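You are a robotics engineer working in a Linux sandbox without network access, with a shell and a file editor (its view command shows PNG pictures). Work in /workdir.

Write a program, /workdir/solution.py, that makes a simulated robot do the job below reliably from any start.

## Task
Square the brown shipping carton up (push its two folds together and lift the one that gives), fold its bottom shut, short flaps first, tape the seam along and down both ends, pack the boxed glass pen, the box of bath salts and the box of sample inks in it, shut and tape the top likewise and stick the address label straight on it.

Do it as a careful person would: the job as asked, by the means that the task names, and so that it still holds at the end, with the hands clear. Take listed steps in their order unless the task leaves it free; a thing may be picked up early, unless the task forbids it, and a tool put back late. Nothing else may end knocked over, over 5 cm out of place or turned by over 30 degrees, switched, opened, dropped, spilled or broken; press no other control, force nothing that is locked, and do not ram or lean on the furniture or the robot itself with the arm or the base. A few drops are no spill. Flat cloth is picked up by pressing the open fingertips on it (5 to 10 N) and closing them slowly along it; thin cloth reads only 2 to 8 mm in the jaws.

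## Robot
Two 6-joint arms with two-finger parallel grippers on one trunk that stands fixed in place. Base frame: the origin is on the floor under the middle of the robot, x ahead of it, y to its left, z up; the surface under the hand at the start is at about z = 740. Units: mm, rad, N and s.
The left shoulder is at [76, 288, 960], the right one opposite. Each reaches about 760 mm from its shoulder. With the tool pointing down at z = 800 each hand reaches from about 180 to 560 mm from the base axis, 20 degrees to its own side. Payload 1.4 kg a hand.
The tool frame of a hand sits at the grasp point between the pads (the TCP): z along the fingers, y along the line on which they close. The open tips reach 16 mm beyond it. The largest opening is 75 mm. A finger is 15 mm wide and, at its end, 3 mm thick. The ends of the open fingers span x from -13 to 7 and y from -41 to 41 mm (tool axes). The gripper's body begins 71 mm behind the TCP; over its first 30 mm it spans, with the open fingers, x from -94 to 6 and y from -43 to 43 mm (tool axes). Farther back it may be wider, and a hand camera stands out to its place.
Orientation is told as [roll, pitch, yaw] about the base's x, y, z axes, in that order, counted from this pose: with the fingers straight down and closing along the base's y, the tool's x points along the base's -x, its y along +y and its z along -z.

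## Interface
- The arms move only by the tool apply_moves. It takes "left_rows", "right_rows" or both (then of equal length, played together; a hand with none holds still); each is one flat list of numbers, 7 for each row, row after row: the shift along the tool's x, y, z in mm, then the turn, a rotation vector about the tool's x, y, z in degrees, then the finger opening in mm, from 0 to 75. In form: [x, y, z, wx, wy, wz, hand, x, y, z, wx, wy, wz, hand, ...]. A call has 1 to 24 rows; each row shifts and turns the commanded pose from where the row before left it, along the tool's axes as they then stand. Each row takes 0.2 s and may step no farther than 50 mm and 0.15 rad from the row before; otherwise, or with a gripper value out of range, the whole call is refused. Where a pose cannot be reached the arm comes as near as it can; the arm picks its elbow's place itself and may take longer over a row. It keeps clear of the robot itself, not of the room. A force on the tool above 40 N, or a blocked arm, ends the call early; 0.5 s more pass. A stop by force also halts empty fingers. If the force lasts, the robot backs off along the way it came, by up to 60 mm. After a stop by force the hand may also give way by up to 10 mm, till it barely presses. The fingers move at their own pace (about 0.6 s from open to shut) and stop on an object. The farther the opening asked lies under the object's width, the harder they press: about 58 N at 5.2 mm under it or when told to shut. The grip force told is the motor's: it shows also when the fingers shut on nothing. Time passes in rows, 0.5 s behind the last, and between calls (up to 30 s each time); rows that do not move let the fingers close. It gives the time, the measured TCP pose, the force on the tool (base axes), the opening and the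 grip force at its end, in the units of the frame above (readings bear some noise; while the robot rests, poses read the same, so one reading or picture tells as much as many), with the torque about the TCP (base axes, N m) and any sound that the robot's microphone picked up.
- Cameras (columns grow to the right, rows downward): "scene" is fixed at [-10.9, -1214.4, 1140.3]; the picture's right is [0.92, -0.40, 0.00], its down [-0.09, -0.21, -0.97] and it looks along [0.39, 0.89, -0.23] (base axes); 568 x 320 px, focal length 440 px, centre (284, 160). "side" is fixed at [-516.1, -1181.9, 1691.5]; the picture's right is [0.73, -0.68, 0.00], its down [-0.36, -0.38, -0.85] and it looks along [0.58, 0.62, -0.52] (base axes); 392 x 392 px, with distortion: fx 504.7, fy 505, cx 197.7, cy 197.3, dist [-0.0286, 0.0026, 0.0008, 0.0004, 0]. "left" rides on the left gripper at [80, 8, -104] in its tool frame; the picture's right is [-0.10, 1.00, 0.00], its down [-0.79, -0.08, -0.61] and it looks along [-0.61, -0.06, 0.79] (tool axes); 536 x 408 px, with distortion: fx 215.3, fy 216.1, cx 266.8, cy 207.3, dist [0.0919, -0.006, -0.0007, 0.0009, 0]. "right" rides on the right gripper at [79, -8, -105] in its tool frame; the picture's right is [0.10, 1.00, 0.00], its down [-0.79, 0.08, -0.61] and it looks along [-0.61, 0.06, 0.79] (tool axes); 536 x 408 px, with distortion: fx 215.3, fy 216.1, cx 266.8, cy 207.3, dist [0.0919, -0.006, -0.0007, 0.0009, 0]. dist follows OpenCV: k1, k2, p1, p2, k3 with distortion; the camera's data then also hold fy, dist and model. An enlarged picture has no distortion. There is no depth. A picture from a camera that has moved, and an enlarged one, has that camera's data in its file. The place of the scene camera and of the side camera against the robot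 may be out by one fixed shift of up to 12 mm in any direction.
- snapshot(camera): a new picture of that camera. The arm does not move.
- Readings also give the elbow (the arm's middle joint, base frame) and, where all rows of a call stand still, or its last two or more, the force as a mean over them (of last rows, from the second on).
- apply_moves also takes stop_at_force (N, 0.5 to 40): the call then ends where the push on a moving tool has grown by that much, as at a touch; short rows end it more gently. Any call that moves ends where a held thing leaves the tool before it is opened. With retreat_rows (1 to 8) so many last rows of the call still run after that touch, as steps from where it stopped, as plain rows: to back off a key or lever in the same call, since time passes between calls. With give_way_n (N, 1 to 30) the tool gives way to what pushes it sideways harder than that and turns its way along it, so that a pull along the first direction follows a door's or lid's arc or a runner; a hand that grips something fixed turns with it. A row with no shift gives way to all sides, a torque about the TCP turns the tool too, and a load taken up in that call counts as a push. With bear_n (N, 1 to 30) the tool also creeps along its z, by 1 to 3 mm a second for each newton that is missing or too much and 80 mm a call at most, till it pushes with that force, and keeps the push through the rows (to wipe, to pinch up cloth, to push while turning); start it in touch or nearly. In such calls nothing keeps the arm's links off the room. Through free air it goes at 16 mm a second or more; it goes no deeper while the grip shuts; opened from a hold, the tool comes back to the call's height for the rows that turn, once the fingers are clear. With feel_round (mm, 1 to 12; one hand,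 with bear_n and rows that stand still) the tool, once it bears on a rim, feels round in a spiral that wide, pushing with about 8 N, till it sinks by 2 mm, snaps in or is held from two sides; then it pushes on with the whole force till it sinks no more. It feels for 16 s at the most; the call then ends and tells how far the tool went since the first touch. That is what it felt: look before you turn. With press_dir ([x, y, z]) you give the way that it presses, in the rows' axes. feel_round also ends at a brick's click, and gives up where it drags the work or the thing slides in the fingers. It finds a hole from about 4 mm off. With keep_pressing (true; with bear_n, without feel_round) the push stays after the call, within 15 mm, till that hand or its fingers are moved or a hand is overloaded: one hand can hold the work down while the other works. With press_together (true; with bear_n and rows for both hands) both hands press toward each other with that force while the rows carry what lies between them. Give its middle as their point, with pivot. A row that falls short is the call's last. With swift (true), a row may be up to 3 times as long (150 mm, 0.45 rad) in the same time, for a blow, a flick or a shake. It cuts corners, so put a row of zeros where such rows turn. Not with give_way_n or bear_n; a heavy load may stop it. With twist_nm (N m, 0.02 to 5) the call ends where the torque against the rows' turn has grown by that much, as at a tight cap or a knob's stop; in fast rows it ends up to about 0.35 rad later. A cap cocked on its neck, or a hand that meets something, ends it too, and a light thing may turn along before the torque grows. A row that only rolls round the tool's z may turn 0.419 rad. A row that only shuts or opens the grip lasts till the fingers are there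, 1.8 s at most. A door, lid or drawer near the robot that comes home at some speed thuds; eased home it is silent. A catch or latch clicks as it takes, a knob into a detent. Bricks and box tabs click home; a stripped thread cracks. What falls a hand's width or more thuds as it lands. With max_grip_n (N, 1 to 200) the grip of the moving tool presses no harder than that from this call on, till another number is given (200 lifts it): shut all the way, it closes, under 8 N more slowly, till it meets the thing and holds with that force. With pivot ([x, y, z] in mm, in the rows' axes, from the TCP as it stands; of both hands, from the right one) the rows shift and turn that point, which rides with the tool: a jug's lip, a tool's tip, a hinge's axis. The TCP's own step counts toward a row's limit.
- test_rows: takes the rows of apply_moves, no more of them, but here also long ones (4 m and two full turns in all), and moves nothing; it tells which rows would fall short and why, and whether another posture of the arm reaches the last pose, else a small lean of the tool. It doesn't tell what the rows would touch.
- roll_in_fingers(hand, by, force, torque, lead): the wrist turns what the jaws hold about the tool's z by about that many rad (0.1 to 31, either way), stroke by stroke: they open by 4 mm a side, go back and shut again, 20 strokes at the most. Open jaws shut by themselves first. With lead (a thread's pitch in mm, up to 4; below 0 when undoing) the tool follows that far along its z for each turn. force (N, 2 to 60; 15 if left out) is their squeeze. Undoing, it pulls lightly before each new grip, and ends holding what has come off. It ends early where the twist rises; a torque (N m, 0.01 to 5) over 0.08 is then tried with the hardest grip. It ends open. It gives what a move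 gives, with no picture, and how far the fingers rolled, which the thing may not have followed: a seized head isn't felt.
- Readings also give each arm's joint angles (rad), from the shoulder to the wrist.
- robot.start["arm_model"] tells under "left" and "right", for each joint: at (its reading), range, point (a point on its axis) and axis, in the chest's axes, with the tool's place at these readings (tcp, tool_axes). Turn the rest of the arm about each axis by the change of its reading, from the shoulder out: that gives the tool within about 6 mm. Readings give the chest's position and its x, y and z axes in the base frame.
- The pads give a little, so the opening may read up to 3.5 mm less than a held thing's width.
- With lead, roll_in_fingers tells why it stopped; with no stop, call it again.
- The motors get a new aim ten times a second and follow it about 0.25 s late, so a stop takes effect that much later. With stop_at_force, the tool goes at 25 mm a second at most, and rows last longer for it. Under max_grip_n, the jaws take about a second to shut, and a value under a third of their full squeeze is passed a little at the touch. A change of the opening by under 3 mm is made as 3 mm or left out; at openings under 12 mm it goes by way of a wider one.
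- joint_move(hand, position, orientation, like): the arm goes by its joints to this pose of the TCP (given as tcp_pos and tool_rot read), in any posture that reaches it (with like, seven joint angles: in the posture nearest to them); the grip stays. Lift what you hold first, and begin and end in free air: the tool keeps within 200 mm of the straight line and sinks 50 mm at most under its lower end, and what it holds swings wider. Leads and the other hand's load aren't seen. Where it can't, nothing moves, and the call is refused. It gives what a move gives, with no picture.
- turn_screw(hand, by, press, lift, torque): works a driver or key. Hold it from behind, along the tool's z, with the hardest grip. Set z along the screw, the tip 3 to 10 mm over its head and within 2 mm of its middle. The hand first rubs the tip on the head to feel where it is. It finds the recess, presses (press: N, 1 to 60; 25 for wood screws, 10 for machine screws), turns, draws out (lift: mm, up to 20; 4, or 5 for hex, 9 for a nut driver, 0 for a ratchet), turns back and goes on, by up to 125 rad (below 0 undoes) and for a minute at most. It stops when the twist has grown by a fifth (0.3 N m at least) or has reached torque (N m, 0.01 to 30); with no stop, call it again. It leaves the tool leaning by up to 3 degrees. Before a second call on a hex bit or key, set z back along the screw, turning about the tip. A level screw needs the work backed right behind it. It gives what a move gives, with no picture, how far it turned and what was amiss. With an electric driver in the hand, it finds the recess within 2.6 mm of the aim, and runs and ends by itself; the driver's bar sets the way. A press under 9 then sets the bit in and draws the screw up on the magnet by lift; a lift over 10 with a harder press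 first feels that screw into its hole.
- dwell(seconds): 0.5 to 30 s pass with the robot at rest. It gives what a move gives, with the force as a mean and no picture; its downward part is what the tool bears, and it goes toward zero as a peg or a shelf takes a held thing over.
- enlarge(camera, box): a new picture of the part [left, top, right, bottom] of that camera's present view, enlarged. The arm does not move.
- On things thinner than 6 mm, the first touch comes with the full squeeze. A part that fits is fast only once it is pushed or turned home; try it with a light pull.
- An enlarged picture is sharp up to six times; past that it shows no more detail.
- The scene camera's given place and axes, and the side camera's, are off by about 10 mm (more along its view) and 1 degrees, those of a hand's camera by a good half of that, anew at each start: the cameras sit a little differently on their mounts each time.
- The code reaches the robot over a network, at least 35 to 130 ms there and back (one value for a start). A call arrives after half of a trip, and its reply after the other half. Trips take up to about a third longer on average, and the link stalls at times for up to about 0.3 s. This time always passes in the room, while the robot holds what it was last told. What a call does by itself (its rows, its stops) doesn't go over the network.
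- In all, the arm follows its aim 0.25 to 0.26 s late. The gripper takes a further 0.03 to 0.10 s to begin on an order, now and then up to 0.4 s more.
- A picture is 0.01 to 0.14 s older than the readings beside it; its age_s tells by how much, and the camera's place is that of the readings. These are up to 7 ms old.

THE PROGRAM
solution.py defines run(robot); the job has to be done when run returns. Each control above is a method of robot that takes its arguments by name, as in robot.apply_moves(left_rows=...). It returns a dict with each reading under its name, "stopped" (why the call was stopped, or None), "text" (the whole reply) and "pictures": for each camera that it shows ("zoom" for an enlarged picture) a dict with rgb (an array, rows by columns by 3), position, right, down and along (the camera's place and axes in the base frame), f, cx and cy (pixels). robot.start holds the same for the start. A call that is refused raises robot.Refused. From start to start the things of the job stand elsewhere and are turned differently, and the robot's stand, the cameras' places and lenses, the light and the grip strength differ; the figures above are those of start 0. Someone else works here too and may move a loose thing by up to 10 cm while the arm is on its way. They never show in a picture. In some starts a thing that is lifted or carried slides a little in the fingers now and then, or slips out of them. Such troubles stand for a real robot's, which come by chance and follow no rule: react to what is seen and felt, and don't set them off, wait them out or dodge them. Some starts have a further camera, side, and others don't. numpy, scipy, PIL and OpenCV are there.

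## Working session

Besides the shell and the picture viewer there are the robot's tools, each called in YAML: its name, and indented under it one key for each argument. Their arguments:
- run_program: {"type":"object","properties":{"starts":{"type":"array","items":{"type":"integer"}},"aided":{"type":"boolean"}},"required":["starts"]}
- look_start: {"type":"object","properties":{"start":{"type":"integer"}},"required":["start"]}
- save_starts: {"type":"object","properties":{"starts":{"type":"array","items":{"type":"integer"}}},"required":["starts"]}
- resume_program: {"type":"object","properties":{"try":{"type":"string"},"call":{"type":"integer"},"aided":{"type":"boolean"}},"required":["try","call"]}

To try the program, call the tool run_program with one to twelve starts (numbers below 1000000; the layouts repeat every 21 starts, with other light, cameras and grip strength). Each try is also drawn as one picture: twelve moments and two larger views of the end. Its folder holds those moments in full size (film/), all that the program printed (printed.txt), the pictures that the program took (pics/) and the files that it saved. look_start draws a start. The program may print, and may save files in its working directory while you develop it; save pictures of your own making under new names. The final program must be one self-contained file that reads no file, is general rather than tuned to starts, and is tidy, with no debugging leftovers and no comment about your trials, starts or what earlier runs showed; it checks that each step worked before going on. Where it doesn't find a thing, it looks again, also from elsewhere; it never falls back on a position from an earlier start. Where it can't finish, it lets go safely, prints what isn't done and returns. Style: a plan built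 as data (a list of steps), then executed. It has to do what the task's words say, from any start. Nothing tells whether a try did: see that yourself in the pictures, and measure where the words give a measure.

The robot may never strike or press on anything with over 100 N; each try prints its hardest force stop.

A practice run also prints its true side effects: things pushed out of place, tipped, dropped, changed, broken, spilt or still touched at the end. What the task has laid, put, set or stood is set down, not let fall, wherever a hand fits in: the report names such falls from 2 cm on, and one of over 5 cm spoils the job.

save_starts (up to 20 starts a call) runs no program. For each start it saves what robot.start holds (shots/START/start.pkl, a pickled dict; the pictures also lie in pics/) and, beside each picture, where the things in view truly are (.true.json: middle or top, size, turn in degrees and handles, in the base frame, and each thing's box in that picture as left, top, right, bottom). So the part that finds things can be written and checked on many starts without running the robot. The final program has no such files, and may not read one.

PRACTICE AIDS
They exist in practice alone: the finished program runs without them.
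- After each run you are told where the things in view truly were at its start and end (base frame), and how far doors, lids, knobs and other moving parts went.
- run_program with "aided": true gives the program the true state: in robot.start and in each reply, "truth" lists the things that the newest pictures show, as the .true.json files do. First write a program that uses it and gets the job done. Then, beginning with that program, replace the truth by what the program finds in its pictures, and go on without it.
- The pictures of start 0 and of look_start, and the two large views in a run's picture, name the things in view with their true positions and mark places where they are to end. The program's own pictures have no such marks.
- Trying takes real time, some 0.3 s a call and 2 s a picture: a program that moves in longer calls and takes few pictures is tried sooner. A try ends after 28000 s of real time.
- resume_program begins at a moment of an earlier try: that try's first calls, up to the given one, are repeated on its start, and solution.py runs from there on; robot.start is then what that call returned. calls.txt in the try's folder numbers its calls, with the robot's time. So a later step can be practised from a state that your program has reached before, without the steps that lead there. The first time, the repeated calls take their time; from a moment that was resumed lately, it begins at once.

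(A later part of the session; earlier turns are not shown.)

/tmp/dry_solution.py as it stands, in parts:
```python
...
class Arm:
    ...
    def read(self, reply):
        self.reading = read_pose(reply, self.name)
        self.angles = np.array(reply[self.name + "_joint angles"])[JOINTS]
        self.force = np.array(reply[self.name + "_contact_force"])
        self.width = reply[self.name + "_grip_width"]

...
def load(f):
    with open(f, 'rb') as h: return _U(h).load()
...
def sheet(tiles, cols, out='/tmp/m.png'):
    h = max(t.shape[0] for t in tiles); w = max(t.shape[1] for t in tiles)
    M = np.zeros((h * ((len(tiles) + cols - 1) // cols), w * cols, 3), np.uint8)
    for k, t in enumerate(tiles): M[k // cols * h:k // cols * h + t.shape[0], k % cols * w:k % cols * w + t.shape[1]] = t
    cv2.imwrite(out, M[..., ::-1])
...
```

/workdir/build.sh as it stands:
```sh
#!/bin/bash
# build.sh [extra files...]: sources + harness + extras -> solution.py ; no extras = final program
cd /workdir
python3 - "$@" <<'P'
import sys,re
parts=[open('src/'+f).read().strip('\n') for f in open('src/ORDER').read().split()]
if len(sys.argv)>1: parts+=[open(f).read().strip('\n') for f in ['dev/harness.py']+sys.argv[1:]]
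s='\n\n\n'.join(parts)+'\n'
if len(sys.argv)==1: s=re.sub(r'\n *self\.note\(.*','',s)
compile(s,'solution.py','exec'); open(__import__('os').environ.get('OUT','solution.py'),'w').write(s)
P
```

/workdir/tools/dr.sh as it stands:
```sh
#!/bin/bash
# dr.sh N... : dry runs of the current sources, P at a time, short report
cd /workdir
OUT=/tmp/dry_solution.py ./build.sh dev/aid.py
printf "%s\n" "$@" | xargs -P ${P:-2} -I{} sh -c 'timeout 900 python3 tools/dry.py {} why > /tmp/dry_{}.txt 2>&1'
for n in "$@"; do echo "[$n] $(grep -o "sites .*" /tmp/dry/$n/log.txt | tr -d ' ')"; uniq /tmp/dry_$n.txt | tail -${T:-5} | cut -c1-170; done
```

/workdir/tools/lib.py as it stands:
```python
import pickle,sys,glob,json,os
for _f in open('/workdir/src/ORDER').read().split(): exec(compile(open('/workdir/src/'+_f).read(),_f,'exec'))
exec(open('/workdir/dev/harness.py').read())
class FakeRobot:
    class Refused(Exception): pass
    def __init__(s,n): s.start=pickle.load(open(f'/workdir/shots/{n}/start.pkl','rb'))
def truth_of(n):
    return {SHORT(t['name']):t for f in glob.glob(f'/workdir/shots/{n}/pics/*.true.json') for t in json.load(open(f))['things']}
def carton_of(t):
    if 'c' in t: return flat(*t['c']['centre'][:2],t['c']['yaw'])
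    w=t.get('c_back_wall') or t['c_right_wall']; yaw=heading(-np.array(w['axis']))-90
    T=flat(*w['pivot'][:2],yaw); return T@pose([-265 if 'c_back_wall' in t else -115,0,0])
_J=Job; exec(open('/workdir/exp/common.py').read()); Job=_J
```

```bash
cd /workdir && cat src/handling.py
```

```text
# ----------------------------------------------------------------------------------------------------------------------
# Handling the carton with the fingertips
# ----------------------------------------------------------------------------------------------------------------------


def downward_turns(count, rolls):
    """Orientations of a tool, spread evenly from straight down to a little above level."""
    k = np.arange(count) + 0.5
    heights, bearings = -1 + 1.15 * k / count, k * np.pi * (3 - np.sqrt(5))
    ways = np.column_stack([np.sqrt(1 - heights ** 2) * np.cos(bearings), np.sqrt(1 - heights ** 2) * np.sin(bearings), heights])
    return np.array([axes(way, Z) @ rot(Z, roll) for way in ways for roll in np.arange(rolls) * 360 / rolls])


COARSE_TURNS, FINE_TURNS = downward_turns(90, 16), downward_turns(220, 16)
STEEPEST = 13                                                     # fingertips that point down farther slide on an upright wall
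LEVEL_TURNS = np.array([axes(rot(Z, swing) @ rot(X, -pitch) @ Y, Z) @ rot(Z, roll)
                        for pitch in (8, STEEPEST) for swing in range(-44, 17, 4) for roll in range(0, 360, 20)])
TABLE_TOP = Box(pose(), [0, -2000, 0], [2000, 2000, TABLE])


def touching(point, normal, turns):
    """For each orientation, the tool's pose with which the fingertips touch a surface at this point."""
    depth = (-(normal @ turns) @ TIP_CORNERS.T).max(axis=-1)
    return poses_of(point + depth[..., None] * normal - turns @ TIP, turns)


def fingertip_layers(points, normals, lean, weight=1.0, turns=FINE_TURNS, steady=True):
    """The poses with which closed fingertips may touch each of these points, leaning by so much at most, and their costs.

    A steady hand keeps its orientation."""
    leans = np.degrees(np.arccos(-normals @ turns[:, :, 2].T))
    allowed = leans < lean
    useful = allowed.all(axis=0) if steady else allowed.any(axis=0)
    return dict(layers=[touching(point, normal, turns[useful]) for point, normal in zip(points, normals)],
                costs=np.where(allowed, weight * (leans / 60) ** 2, np.inf)[:, useful], links=steady or None)


def paired_turns(rolls, leans):
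    """Orientations with which both open fingertips touch a face that looks along y, and which may follow which."""
    turns = np.array([rot(Y, roll) @ axes(-Y, X) @ rot(Y, lean) for roll in rolls for lean in leans])
    roll, lean = np.divmod(np.arange(len(turns)), len(leans))
    return turns, (roll[:, None] == roll) & (np.abs(lean[:, None] - lean) <= 2), np.tile(leans, len(rolls))


Carry = namedtuple("Carry", "ways grips pushes end")
Bend = namedtuple("Bend", "ways bed phases")
Fold = namedtuple("Fold", "ways flaps angles creasing creases")
Creasing = namedtuple("Creasing", "last place radii moments")
Touch = namedtuple("Touch", "tip tilt force opening", defaults=[0 * Z, 0])
Hold = namedtuple("Hold", "corner left right")
Phase = namedtuple("Phase", "holds settle wait", defaults=[False, 0])

DRAGS = [(lean, [x, y, 9], [190, -y, 12.5]) for lean in (30, 40) for x, y in ((-40, 0), (-80, 0), (-80, -40), (-80, 40))]
SET = 0.6                                                         # the share of a bend that a crease keeps
CREASINGS = {SHORT_WALLS: Creasing(148, 0, ([0, 90, 148], [62, 56, 38]), ([0, 17, 60, 90, 150], [0, 350, 370, 260, 170])),
             LONG_WALLS: Creasing(90, -20, ([0, 90], [60, 54]), ([0, 14, 25, 55, 70, 90], [0, 350, 430, 430, 340, 260]))}


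def at_folds(corner, share=1.0, left_off=(0, 0, 0), right_off=(0, 0, 0)):
    """The left fingertips on the table at the left fold, and the right ones pushing the right fold toward them."""
    sine, cosine, beyond = np.sin(np.radians(corner)), np.cos(np.radians(corner)), max(corner - 90, 0)
    fold = np.array([LENGTH / 2 + WIDTH * cosine + BOARD * sine + 5 - beyond / 15, 0, WIDTH * sine - 3.2 + beyond / 10])
    force = share * np.interp(corner, [5, 8, 12, 20, 30, 45, 60, 90], [24, 22, 19, 14, 10, 7, 5, 4])
    push, down = force * unit(fold + LENGTH / 2 * X), (2 + 0.15 * force) * (not np.any(left_off))
    return Hold(corner, Touch(np.add([-117, 0, 1], left_off), np.interp(corner, [60, 100], [45, 57]), push * [1, 1, 0] - down * Z),
                Touch(fold + right_off, np.interp(corner, [0, 30, 80, 110], [0, -10, -10, 8]), -push))


def astride(corner, along=0.0, down=0.0, right_off=(0, 0, 0), left_off=(0, 0, 0), opening=32):
    """The right fingers astride the raised fold, one on the upper wall and one on the right wall; the left ones at the left fold."""
    tilt, slope = np.interp(corner, [104, 136], [-30, -10]), np.radians(max(corner, 60))
    half = rot(Y, -tilt) @ X * opening / 2
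    fold = LENGTH / 2 * X + rot(Y, -corner) @ X * WIDTH + BOARD * np.array([1 / np.tan(slope / 2), 0, 2])
    on_wall = fold + 2 * half[2] * np.array([1 / np.tan(slope), 0, 1])
    return Hold(corner, at_folds(max(corner, 100), 0.7, left_off).left,
                Touch(on_wall - half + right_off, tilt, np.array([-along, 0, -down]), opening))


ASIDE = (-115, 0, 170)


def raising(corner):
    """The phases that push the two folds together until the walls lean past upright, and let them spring back."""
    def beyond(*angles):
        return [at_folds(max(angle, corner)) for angle in angles]
    return [Phase([at_folds(corner, 0, (-18, 0, 40), (15, 0, 48)), at_folds(corner, 0, (-7, 0, 0.5), (10, 0, 0))], settle=True),
            Phase([at_folds(corner, 0)] + beyond(2, 5, 8, 13)),
            Phase(beyond(19, 24, 30, 42, 54)),
            Phase(beyond(66, 78, 90, 100, 108, 116), wait=12),
            Phase([at_folds(104, 0), at_folds(90, 0), at_folds(76, 0), at_folds(62, 0, (-12, 0, 3), (12, 0, 0)),
                   at_folds(62, 0, (-24, 0, 45), (17, 0, 50))])]


def overbending(corner, wait=15):
    """The phases that take the walls from their resting angle to their stop, from where they spring back square."""
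    return [Phase([astride(corner, right_off=(12, 0, 34)), astride(corner, right_off=(11, 0, 6))], settle=True),
            Phase([astride(corner, 0, 1, (9, 0, 0)), astride(corner, 1, 1.5), astride((corner + 90) / 2, 3, 2.5), astride(90, 3.5, 3),
                   astride(102, 3.5, 4), astride(114, 1, 7.5)]),
            Phase([astride(114, 0.5, 7.5, left_off=off) for off in ((-26, 0, 10), (-62, 0, 60), ASIDE)]),
            Phase([astride(angle, 0, 7, left_off=ASIDE) for angle in (121, 128, 136)], wait=wait),
            Phase([astride(angle, 0, down, (4, 0, 0), ASIDE) for angle, down in ((125, 4), (114, 3), (102, 2), (90, 1))]
                  + [astride(90, 0, 0, off, ASIDE) for off in ((10, 0, 6), (14, 0, 36))])]


class Handling:
    """What the two hands do with the carton."""

    def __init__(self, rig):
        self.rig, self.carton, self.guesses, self.bent = rig, None, [], []

    def place_carton(self, carton):
        self.carton = carton
        self.rig.obstacles["carton"] = carton.boxes()

    def expect(self, carton, *alternatives, bent=()):
        """Notes what the carton should be like after the next action, what else it may be like, and which flaps are bent."""
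        self.guesses, self.bent = [carton, self.carton, *alternatives], bent

    def has_room(self, stages, margin=3.0):
        """Whether the carton keeps clear of all other things in these stages."""
        points = np.vstack([box.skeleton() for stage in stages for box in stage.boxes()])
        points = np.vstack([points] + [points * [1, 1, 0] + Z * (TABLE + height) for height in (15, 74)])
        return all(box.distance(points).min() > margin - self.rig.squeeze for box in self.rig.besides("carton"))

    def go_to(self, ways, grips=None):
        """Takes the hands through free air to where their ways begin."""
        self.rig.fingers(grips or dict.fromkeys(ways, 0))
        self.rig.gather({arm: way.qs[0] for arm, way in ways.items()})
        self.rig.settle(*ways, within=1.2)
        self.note("arrived")

    def plan_touches(self, tracks, stages, away=(20, 20), **limits):
        """Ways for the closed fingertips along rows of points and normals, from and to a little off the surface."""
        wishes, touched = {}, [[TABLE_TOP, *stage.boxes()] for stage in stages[:1] + stages + stages[-1:]]
        for arm, track in tracks.items():
            points, normals = np.array([track[0], *track, track[-1]]).swapaxes(0, 1)
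            points[[0, -1]] += np.c_[list(away)] * normals[[0, -1]]
            wishes[arm] = dict(**fingertip_layers(points, normals, **limits), grip=0, ignore=("carton", "table"), room=4, touched=touched)
        return self.rig.plan_both(wishes)

    def plan_slide(self, carton, goal):
        """How two fingertips drag the flat carton to another site, or None."""
        stages = [carton] + [carton.copy(frame) for frame in line([carton.frame, goal.frame], 40, 8)]
        for lean, *spots in DRAGS if self.has_room(stages[2:] + stages[-1:]) else ():
            tracks = {arm: np.array([apply(bed_of(stage), spot) for stage in stages]) for arm, spot in zip(self.rig.arms, spots)}
            ways = self.plan_touches({arm: [(point, Z) for point in track] for arm, track in tracks.items()}, stages, lean=lean)
            if ways:
                return Carry(ways, None, {arm: unit(track[-1] - track[0] + 1e-6) for arm, track in tracks.items()}, stages[-1])
        return None

    def slide(self, plan):
        rig, ways = self.rig, plan.ways
        self.expect(plan.end)
        self.go_to(ways)
        rig.straight({arm: way.poses[[1, 1]] for arm, way in ways.items()}, {arm: [0 * Z, -5 * Z] for arm in ways}, rows=3)
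        rig.straight({arm: way.poses[2:-1] for arm, way in ways.items()}, {arm: 1.7 * plan.pushes[arm] - 5 * Z for arm in ways}, step=10)
        self.place_carton(plan.end)
        rig.straight({arm: way.poses[-2:] for arm, way in ways.items()}, rows=3)

    def plan_bending(self, carton, phases):
        """How both hands' closed fingertips go through the holds of these phases on the lying carton, or None."""
        def hand(touch, pitch):
            turned = bed[:3, :3] @ rot(X, pitch) @ axes(rot(Y, -touch.tilt) @ -Z, -Y)
            return pose(apply(bed, touch.tip) - turned @ TIP, turned)
        bed, holds, pitches = bed_of(carton), [hold for phase in phases for hold in phase.holds], np.arange(-24, 49, 12)
        stages = [lying_carton(bed, hold.corner) for hold in holds]
        ways = self.has_room(stages[::2]) and self.rig.plan_both({
            arm: dict(layers=[[hand(getattr(hold, arm.name), pitch) for pitch in pitches] for hold in holds], costs=(pitches / 40) ** 2,
                      links=np.abs(pitches[:, None] - pitches) <= 12, grip=getattr(holds[0], arm.name).opening, ignore=("carton", "table"), room=2,
                      touched=[[TABLE_TOP, *stage.boxes()] for stage in stages])
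            for arm in self.rig.arms})
        return Bend(ways, bed, phases) if ways else None

    def bend(self, plan):
        """Takes the fingertips through the phases, and checks that the carton keeps up with them."""
        rig, (ways, bed, phases), done = self.rig, plan, 0
        self.expect(*(lying_carton(bed, corner) for corner in (phases[-1].holds[-1].corner + 3, 78, 48, 32, 16)))
        self.go_to(ways, {arm: getattr(phases[0].holds[0], arm.name).opening for arm in ways})
        for phase in phases:
            part, done = slice(done, done + len(phase.holds)), done + len(phase.holds)
            thrusts = {arm: [bed[:3, :3] @ getattr(hold, arm.name).force for hold in phase.holds] for arm in ways}
            rig.straight({arm: way.poses[part] for arm, way in ways.items()}, thrusts, rows=4)
            self.place_carton(lying_carton(bed, phase.holds[-1].corner))
            self.note("bent", phase.holds[-1].corner)
            if phase.settle:
                rig.settle(rig.right, within=0.6)
            if max(gap(arm.tool, arm.target)[0] for arm in ways) > 28:
                raise Trouble("the fingertips have slipped off the carton")
            if phase.wait:
                rig.call("dwell", seconds=phase.wait)

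    def plan_tumble(self, carton, goal):
        """How the hands lift the carton between its short walls, turn it about its long axis and set it down, or None.

        The left hand's open fingertips turn it; it pivots on the closed fingertips of the right."""
        rig = self.rig
        frames = [carton.copy(frame).rested().frame for frame in line([carton.frame, goal.frame], 70, 15)]
        frames = [carton.frame] * 2 + [shifted(frame, 20 * Z) for frame in [carton.frame] + frames] + frames[-1:] * 2
        stages = [carton.copy(frame) for frame in frames]
        faces = {arm: np.array([stage.wall(carton.short_wall(arm.side)) for stage in stages]) @ pose(Y * BOARD / 2) for arm in rig.arms}
        for face in faces.values():
            face[[0, -1]] = face[[0, -1]] @ pose(22 * Y)
        turns, links, leans = paired_turns(np.arange(0, 360, 15), np.arange(-21, 29, 7))
        drives = faces[rig.left][:, None] @ touching(0 * Y, Y, turns)
        costs = np.where(-drives[..., 2, 2] <= np.sin(np.radians(STEEPEST)), (leans / 25) ** 2, np.inf)
        pivots = fingertip_layers(faces[rig.right][:, :3, 3], faces[rig.right][:, :3, 1], 36, 3, LEVEL_TURNS)
        scene = dict(ignore=("carton",), touched=[stage.boxes() for stage in stages])
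        ways = self.has_room(stages[2:-1]) and rig.plan_both({rig.left: dict(layers=drives, costs=costs, links=links, grip=75, **scene),
                                                              rig.right: dict(**pivots, grip=0, **scene)})
        pushes = {arm: -face[:, :3, 1] for arm, face in faces.items()}
        return Carry(ways, {rig.left: 75, rig.right: 0}, pushes, stages[-1]) if ways else None

    def tumble(self, plan, force=9.0):
        rig, (ways, grips, pushes, end) = self.rig, plan
        self.expect(end, self.carton.at(end.site))
        self.go_to(ways, grips)
        rig.straight({arm: shifted(way.poses[1], 2 * pushes[arm][1]) for arm, way in ways.items()}, rows=5)
        rig.straight({arm: way.poses[1] for arm, way in ways.items()}, {arm: force * pushes[arm][1] for arm in ways}, rows=4)
        self.note("clamped")
        rig.straight({arm: way.poses[2:-1] for arm, way in ways.items()}, {arm: force * pushes[arm][2:-1] for arm in ways}, step=12, degrees=3)
        self.note("carried")
        self.place_carton(end)
        rig.straight({arm: way.poses[-2:] for arm, way in ways.items()}, rows=4)

    def plan_push(self, carton, goal):
        """How two fingertips push the standing carton toward another site, or None.

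        They turn it by opposite corners of its short walls, or shove it crosswise by a long wall."""
        stages = [carton] + [carton.copy(frame) for frame in line([carton.frame, goal.frame], 40, 12)]
        turning, across = goal.site[2] - carton.site[2], apply(inv(seam_of(carton)), goal.frame[:3, 3])[1]
        tracks = {}
        for arm in self.rig.arms:
            if abs(turning) < 10 < abs(across):
                normal = -np.sign(across) * Y
                point = (WIDTH / 2 + BOARD) * normal - 75 * arm.side * X
            else:
                normal = -arm.side * X
                point = (LENGTH / 2 + BOARD) * normal + 55 * np.sign(turning) * np.cross(Z, normal)
            tracks[arm] = [(apply(seam, point - 42 * Z), seam[:3, :3] @ normal) for seam in map(seam_of, stages)]
        ways = self.has_room(stages[1:]) and self.plan_touches(tracks, stages, lean=70, weight=2, turns=COARSE_TURNS, steady=False)
        return Carry(ways, None, None, stages[-1]) if ways else None

    def push(self, plan):
        rig, ways = self.rig, plan.ways
        self.expect(plan.end)
        self.go_to(ways)
        rig.straight({arm: way.poses[1:-1] for arm, way in ways.items()}, step=6, degrees=3)
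        rig.settle(*ways)
        self.note("pushed")
        self.place_carton(plan.end)
        rig.straight({arm: way.poses[-1] for arm, way in ways.items()}, step=10)

    def plan_folding(self, carton, walls):
        """How the closed fingertips fold the upper flaps of the short or the long walls, or None."""
        creasing, end = CREASINGS[walls], carton.up
        flaps = {arm: (carton.short_wall(arm.side) if walls == SHORT_WALLS else carton.long_wall(arm.side), end) for arm in self.rig.arms}
        start = min(min(carton.flaps[flap] for flap in flaps.values()), 80)
        angles = np.linspace(start, creasing.last, 2 + int((creasing.last - start) / 18))
        stages = [carton.folded(walls, end, angle) for angle in angles]
        tracks = {arm: [(apply(face, [creasing.place * arm.side, BOARD / 2, np.interp(angle, *creasing.radii)]), face[:3, 1])
                        for angle in angles for face in [carton.flap(*flap, angle)]] for arm, flap in flaps.items()}
        ways = self.plan_touches(tracks, stages, away=(14, 0), lean=80, weight=4, turns=COARSE_TURNS, steady=False)
        return ways and Fold(ways, flaps, angles, creasing, {arm: carton.flap(*flap, 0) for arm, flap in flaps.items()})

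    def push_flaps(self, plan, angle, thrusts):
        """Takes the fingertips to where the flaps have this angle. The thrusts are given in the flaps' frames."""
        place = np.interp(angle, plan.angles, np.arange(len(plan.angles)))
        k = min(int(place), len(plan.angles) - 2)
        turns = {arm: crease[:3, :3] @ rot(X, angle) for arm, crease in plan.creases.items()}
        self.rig.straight({arm: blend(way.poses[k + 1], way.poses[k + 2], place - k) for arm, way in plan.ways.items()},
                          {arm: turns[arm] @ thrusts[arm] for arm in turns}, rows=2)
        return turns

    def fold(self, plan, hold=4):
        """Folds two flaps toward each other step by step, holds them for their creases to set, and lets them spring back.

        Tells whether they went all the way."""
        (start, last), walls = plan.angles[[0, -1]], [wall for wall, _ in plan.flaps.values()]
        self.expect(self.carton.folded(walls, self.carton.up, SET * last), bent=list(plan.flaps.values()))
        self.go_to(plan.ways)
        extras = {arm: np.zeros(3) for arm in plan.ways}
        self.push_flaps(plan, start, extras)
        for angle in [*np.linspace(start, last, int((last - start) / 7))[1:], *[last] * hold]:
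            moment = np.interp(angle - start, *plan.creasing.moments)
            for _ in range(4):
                thrusts = {arm: extra - Y * moment / np.interp(angle, *plan.creasing.radii) for arm, extra in extras.items()}
                turns = self.push_flaps(plan, angle, thrusts)
                lags = {arm: arm.lag() for arm in extras}
                extras = {arm: np.clip(extras[arm] + 0.6 * lags[arm][1] @ turns[arm], -9, 9) for arm in extras}
                worst = max(np.linalg.norm(error) for error, _ in lags.values())
                if worst < (4 if angle == last else 7):
                    break
            if worst > 14:
                break
            if angle == last:
                self.rig.call("dwell", seconds=2)
        self.note("folded", angle)
        for back, share in zip(np.linspace(angle, max(SET * angle - 6, start), 5)[1:], (0.6, 0.3, 0.1, 0)):
            self.push_flaps(plan, back, {arm: share * thrust for arm, thrust in thrusts.items()})
        self.place_carton(self.carton.folded(walls, self.carton.up, max(SET * angle, start)))
        self.rig.straight({arm: shifted(arm.target, 22 * unit(Z + (crease[:3, :3] @ rot(X, back))[:, 1])) for arm, crease in plan.creases.items()})
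        return worst < 14
```

```bash
cd /workdir && cat dev/harness.py | head -120; sed -n 1,60p exp/common.py | cut -c1-200; cat tools/mont.py; ls runs/075_start3/looks | head -5
```

```text
# ---- development harness (never part of the final program) ----
import pickle, os, sys, time, traceback, io
np.set_printoptions(suppress=True, linewidth=220, precision=1)
class _P(pickle.Pickler):
    def persistent_id(self, o):
        if isinstance(o, type) and globals().get(o.__name__) is o and o.__module__ == __name__: return ('cls', o.__name__)
        if isinstance(o, Tap): return ('tap', '')
    def reducer_override(self, o):
        c = type(o)
        if globals().get(c.__name__) is c and c.__module__ == __name__ and not isinstance(o, BaseException):
            d = dict(o.__dict__)
            if c is Picture:
                d = {k: v for k, v in d.items() if k not in ('colour','tint','warmth','likes','brightness')}; d['rgb'] = cv2.imencode('.png', d['rgb'].astype(np.uint8))[1]
            return object.__new__, (c,), d
        return NotImplemented
class _U(pickle.Unpickler):
    def persistent_load(self, p): return globals()[p[1]] if p[0] == 'cls' else globals().get('TAP')
def _fix(self, d):
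    self.__dict__.update(d); self.rgb = (self.rgb if self.rgb.ndim == 3 else cv2.imdecode(self.rgb, 1)).astype(np.float32); self.likes = {}
Picture.__setstate__ = _fix
def dump(o, f):
    with open(f, 'wb') as h: _P(h).dump(o)
def load(f):
    with open(f, 'rb') as h: return _U(h).load()
SHORT = lambda n: n.replace('brown shipping carton', 'c').replace(' flap', '').replace('box of ', '').replace('boxed glass ', '').replace(' ', '_')
class Tap:
    def __init__(s, robot):
        s.time = 0; s.robot = robot; s.start = robot.start; s.Refused = robot.Refused; s.n = 0; s.truth = {}; s.log = []; s.see(robot.start); s.verbose = True; s.heard_ = []; s.heard = []
    def see(s, r):
        for t in r.get('truth') or []: s.truth[SHORT(t['name'])] = dict(t, n=s.n)
    def __getattr__(s, name):
        def f(**kw):
            r = getattr(s.robot, name)(**kw); s.n += 1; s.see(r)
            extra = [l for l in r['text'].split('\n') if l and not l.startswith(('time', 'left_', 'right_', 'chest', 'left joints', 'right joints', 'taken', 'stops so far', 'stopped in')) and 'of its own' not in l]
            s.heard = getattr(s,'heard_',[]); s.heard_ = s.heard = s.heard + [e for e in extra if 'heard' in e]
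            s.time = r.get('time', getattr(s, 'time', 0))
            if (extra and not globals().get('DRY')) or r['stopped']: log('  >>', r['stopped'] or '', [e[:200] for e in extra])
            return r
        return f
def log(*a):
    with open('log.txt', 'a') as h: print(TAP.n, f'{TAP.time:.0f}s', *a, file=h)
def hinges():
    t = TAP.truth; g = lambda k: ('%4.0f' % t[k]['now'] + ('' if t[k]['n'] == TAP.n else '?')) if k in t else '   -'
    c = t.get('c', {})
    return 'walls' + g('c_right_wall') + g('c_back_wall') + g('c_left_wall') + ' bot(l,r,f,b)' + ''.join(g(f'c_{k}_bottom') for k in ('left', 'right', 'front', 'back')) + ' top' + ''.join(g(f'c_{k}_top') for k in ('left', 'right', 'front', 'back')) + f" c{c.get('centre')} yaw {c.get('yaw')} tilt {c.get('tilt')}" + ('' if c.get('n') == TAP.n else '?')
def show(*arms, tag=''):
    for a in arms:
        print(TAP.n, tag, a.name[0], 'tip', apply(a.tool, TIP), 'err', apply(a.tool, TIP) - apply(a.target, TIP), 'dq', np.degrees(a.q - a.goal), 'F', a.force, 'w', a.width)
def scene(name, cam='scene', at=None, span=500):
    p = Picture(TAP.start['pictures'][cam]) if cam in TAP.start.get('pictures', {}) else TAP.cams[cam]
    if at is None: d = TAP.snapshot(camera=cam)['pictures'][cam]
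    else:
        c = apply(inv(p.read), at); u, v = p.project(c)[0]; hh = min(p.focal[0] * span / 2 / c[2], p.height / 2); hw = min(hh * p.width / p.height, p.width / 2)
        u = np.clip(u, hw, p.width - hw); v = np.clip(v, hh, p.height - hh)
        d = TAP.enlarge(camera=cam, box=[int(u - hw), int(v - hh), int(u + hw), int(v + hh)])['pictures']['zoom']
    cv2.imwrite(f'v{TAP.n:04d}_{name}.png', d['rgb'][..., ::-1])
def checkpoint(job, name):
    dump(dict(job=job, n=TAP.n, truth=TAP.truth, cams=TAP.cams), f'ck_{TAP.n:04d}_{name}.pkl'); log('CHECKPOINT', name)
def begin(robot, resume=None):
    global TAP
    TAP = Tap(robot)
    if resume:
        import glob
        d = load(sorted(glob.glob('/workdir/runs/' + resume))[-1]); TAP.n = d['n']; TAP.truth = d['truth']; TAP.cams = d['cams']; TAP.see(robot.start)
        d['job'].rig.heard=''; d['job'].rig.squeeze=0.0
        return d['job']
    TAP.cams = {c: Picture(p) for c, p in robot.start['pictures'].items()}
def draw(im, pic, segs, col, scale=1):
    for a, b in segs:
        P = np.linspace(a, b, 10); P = P[P[:, 2] > 10]
        if len(P) > 1: cv2.polylines(im, [(((pic.project(P) + .5) * scale - .5) * 16).round().astype(np.int32)], False, col, 1, cv2.LINE_AA, 4)
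def sheet(tiles, cols, out='/tmp/m.png'):
    h = max(t.shape[0] for t in tiles); w = max(t.shape[1] for t in tiles)
    M = np.zeros((h * ((len(tiles) + cols - 1) // cols), w * cols, 3), np.uint8)
    for k, t in enumerate(tiles): M[k // cols * h:k // cols * h + t.shape[0], k % cols * w:k % cols * w + t.shape[1]] = t
    cv2.imwrite(out, M[..., ::-1])
def truth_carton(t=None, G=np.eye(4)):
    t = t or TAP.truth; parts = {k: v for k, v in t.items() if k.startswith('c_') and 'now' in v}
    newest = max(v.get('n', 0) for v in parts.values()); fresh = {k: v for k, v in parts.items() if v.get('n', 0) == newest}
    ws = [(v.get('n', 0), v['now'] if 'back' not in k else 180 - v['now']) for k, v in parts.items() if k.endswith('wall')]
    c = Carton(np.eye(4), max(ws)[1] if ws else 2.0)
    for (w, e) in c.flaps:
        k = f"c_{w}_{'top' if e > 0 else 'bottom'}"
        if k in parts: c.flaps[w, e] = parts[k]['now']
    P = c.panels(); A, B = [], []
    for k, v in fresh.items():
        _, w, kind = k.split('_')
        if kind == 'wall': A.append(P[w].frame[:3, 3]); B.append(v['centre'])
        else:
            e = 1 if kind == 'top' else -1
            A += [P[w, e].frame[:3, 3], c.flap(w, e)[:3, 3]]; B += [v['centre'], v['pivot']]
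    A, B = np.array(A), np.array(B, float); r = Rotation.align_vectors(B - B.mean(0), A - A.mean(0))[0].as_matrix()
    c.frame = pose(B.mean(0) - r @ A.mean(0), r); c.misfit = np.abs(apply(c.frame, A) - B).max(); c.frame = G @ c.frame
    return c
def describe(c):
    f = c.frame
    return f"at {f[:3,3]} x {f[:3,0].round(2).tolist()} z {f[:3,2].round(2).tolist()} corner {c.corner:.1f} bot(f,r,b,l) {np.array([c.flaps[w,-1] for w in WALLS])} top {np.array([c.flaps[w,1] for w in WALLS])}"
WHY=[False]; _plan=Rig.plan
def _plan_why(self,arm,layers,costs=0.0,links=None,touched=None,others=None,room=5.0,**scene):
    w=_plan(self,arm,layers,costs,links,touched,others,room,**scene)
    if w is None and WHY[0]:
        layers=np.asarray(layers); cs=np.broadcast_to(costs,layers.shape[:2]); out=[]
        for k,l in enumerate(layers):
            qs,sl=arm.chain.inverse(l); ok=(sl>0)&np.isfinite(cs[k])
            if not ok.any(): out.append(f'{k}:reach({np.degrees(sl[np.isfinite(cs[k])].max()):.0f})'); continue
            kw=dict(other=None if others is None else others[k],touched=touched[k] if touched else (),**scene); f=self.clearance(arm,qs[ok],**kw)
            if f.max()<room:
                q=qs[ok][f.argmax()]; names=[n for n in list(self.obstacles)+['table','arm'] if self.clearance(arm,q,**{**kw,'ignore':(*kw.get('ignore',()),n)})[0]>f.max()+1e-6]
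                if self.clearance(arm,q,**{**kw,'touched':()})[0]>f.max()+1e-6: names.append('touched')
                out.append(f'{k}:{f.max():.0f}{names or "body"}')
        (print if WHY[0]=='print' else log)('  no plan',arm.name,len(layers),'layers:',' '.join(out) or 'no chain')
    return w
Rig.plan=_plan_why

_call0=Rig.call; TRACE=[]
def _call_traced(self,name,**k):
    t0=time.time(); r=_call0(self,name,**k)
    if 'TAP' in globals() and not globals().get('DRY'):
        fr=[f.name for f in traceback.extract_stack()[:-1] if f.filename.endswith('solution.py') and f.name not in('play','run','call')]
        with open('trace.txt','a') as h:
class Job: pass
def truth_obstacles(rig, board_x):
    t=TAP.truth
    for k in ('pen','bath_salts','sample_inks','red_tape_gun','label_feeder'):
        if k in t:
            s=np.array(t[k]['size']); rig.obstacles[k]=[Box(pose(t[k]['centre'],rot(Z,t[k]['yaw'])),-s/2,s/2)]
    rig.obstacles['board']=[Box(pose([board_x,-200,TABLE],rot(Y,20)),[0,-300,0],[200,300,320])]
def park(rig,arm):
    rig.travel(arm,np.array([-0.5,-0.2,1.9,1.2,1.57,0]))
def calibrate(job,views=7):
    rig=job.rig; cal=job.cal=Calibration(rig)
    for a in rig.arms[::-1]:
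        p=Picture(rig.robot.start['pictures'][a.name]); print('mount',a.find_mount(p)); cal.add(rig.placed(a,p))
    for a in rig.arms[::-1]:
        park(rig,rig.other(a))
        for k in range(views):
            rig.travel(a,cal.next_view(a)); ok=cal.add(rig.look(a)); print(a.name,ok,round(cal.misfit,2),cal.places)
        print(a.errors)
def tframe(job,k):
    t=TAP.truth[k]; return job.G@pose(t['centre'],rot(Z,t['yaw']))
def t_obstacles(job):
    for k in ('pen','bath_salts','sample_inks','red_tape_gun','label_feeder'):
        if k in TAP.truth:
            s=np.array(TAP.truth[k]['size']); job.rig.obstacles[k]=[Box(tframe(job,k),-s/2,s/2)]
    if 'address_label' in TAP.truth:
        F=tframe(job,'address_label'); job.rig.obstacles['label_feeder']=[Box(F,[-60,-35,-75],[60,85,2]),Box(F,[-40,-60,-6],[40,57,4])]
import sys
from PIL import Image
def mont(files,cols,out,scale=1):
    ims=[Image.open(f).convert('RGB') for f in files]
    ims=[i.resize((int(i.width*scale),int(i.height*scale)),Image.LANCZOS) for i in ims]
    w=max(i.width for i in ims);h=max(i.height for i in ims)
    rows=(len(ims)+cols-1)//cols
    M=Image.new('RGB',(w*cols,h*rows))
    for k,i in enumerate(ims): M.paste(i,((k%cols)*w,(k//cols)*h))
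    M.save(out)
if __name__=='__main__':
    mont(sys.argv[4:],int(sys.argv[2]),sys.argv[1],float(sys.argv[3]))
0248.pkl
0249.pkl
0255.pkl
0257.pkl
0264.pkl
```

```bash
cd /workdir && (P=1 nohup tools/dr.sh 4 9 11 12 2 > /tmp/dr_out.txt 2>&1 &) ; cat > /tmp/t1.py <<'E'
exec(open('/workdir/tools/lib.py').read())
tiles=[]
for c in ('0382_carton','0386_taped','0784_carton','0788_taped'):
    d=load(f'/workdir/runs/075_start3/cases/{c}.pkl')
    for n in d['looks']:
        p=load(f'/workdir/runs/075_start3/looks/{n:04d}.pkl')
        tiles.append(p.rgb.astype(np.uint8))
sheet(tiles,4)
E
python3 /tmp/t1.py
```

```text
(no output)
```

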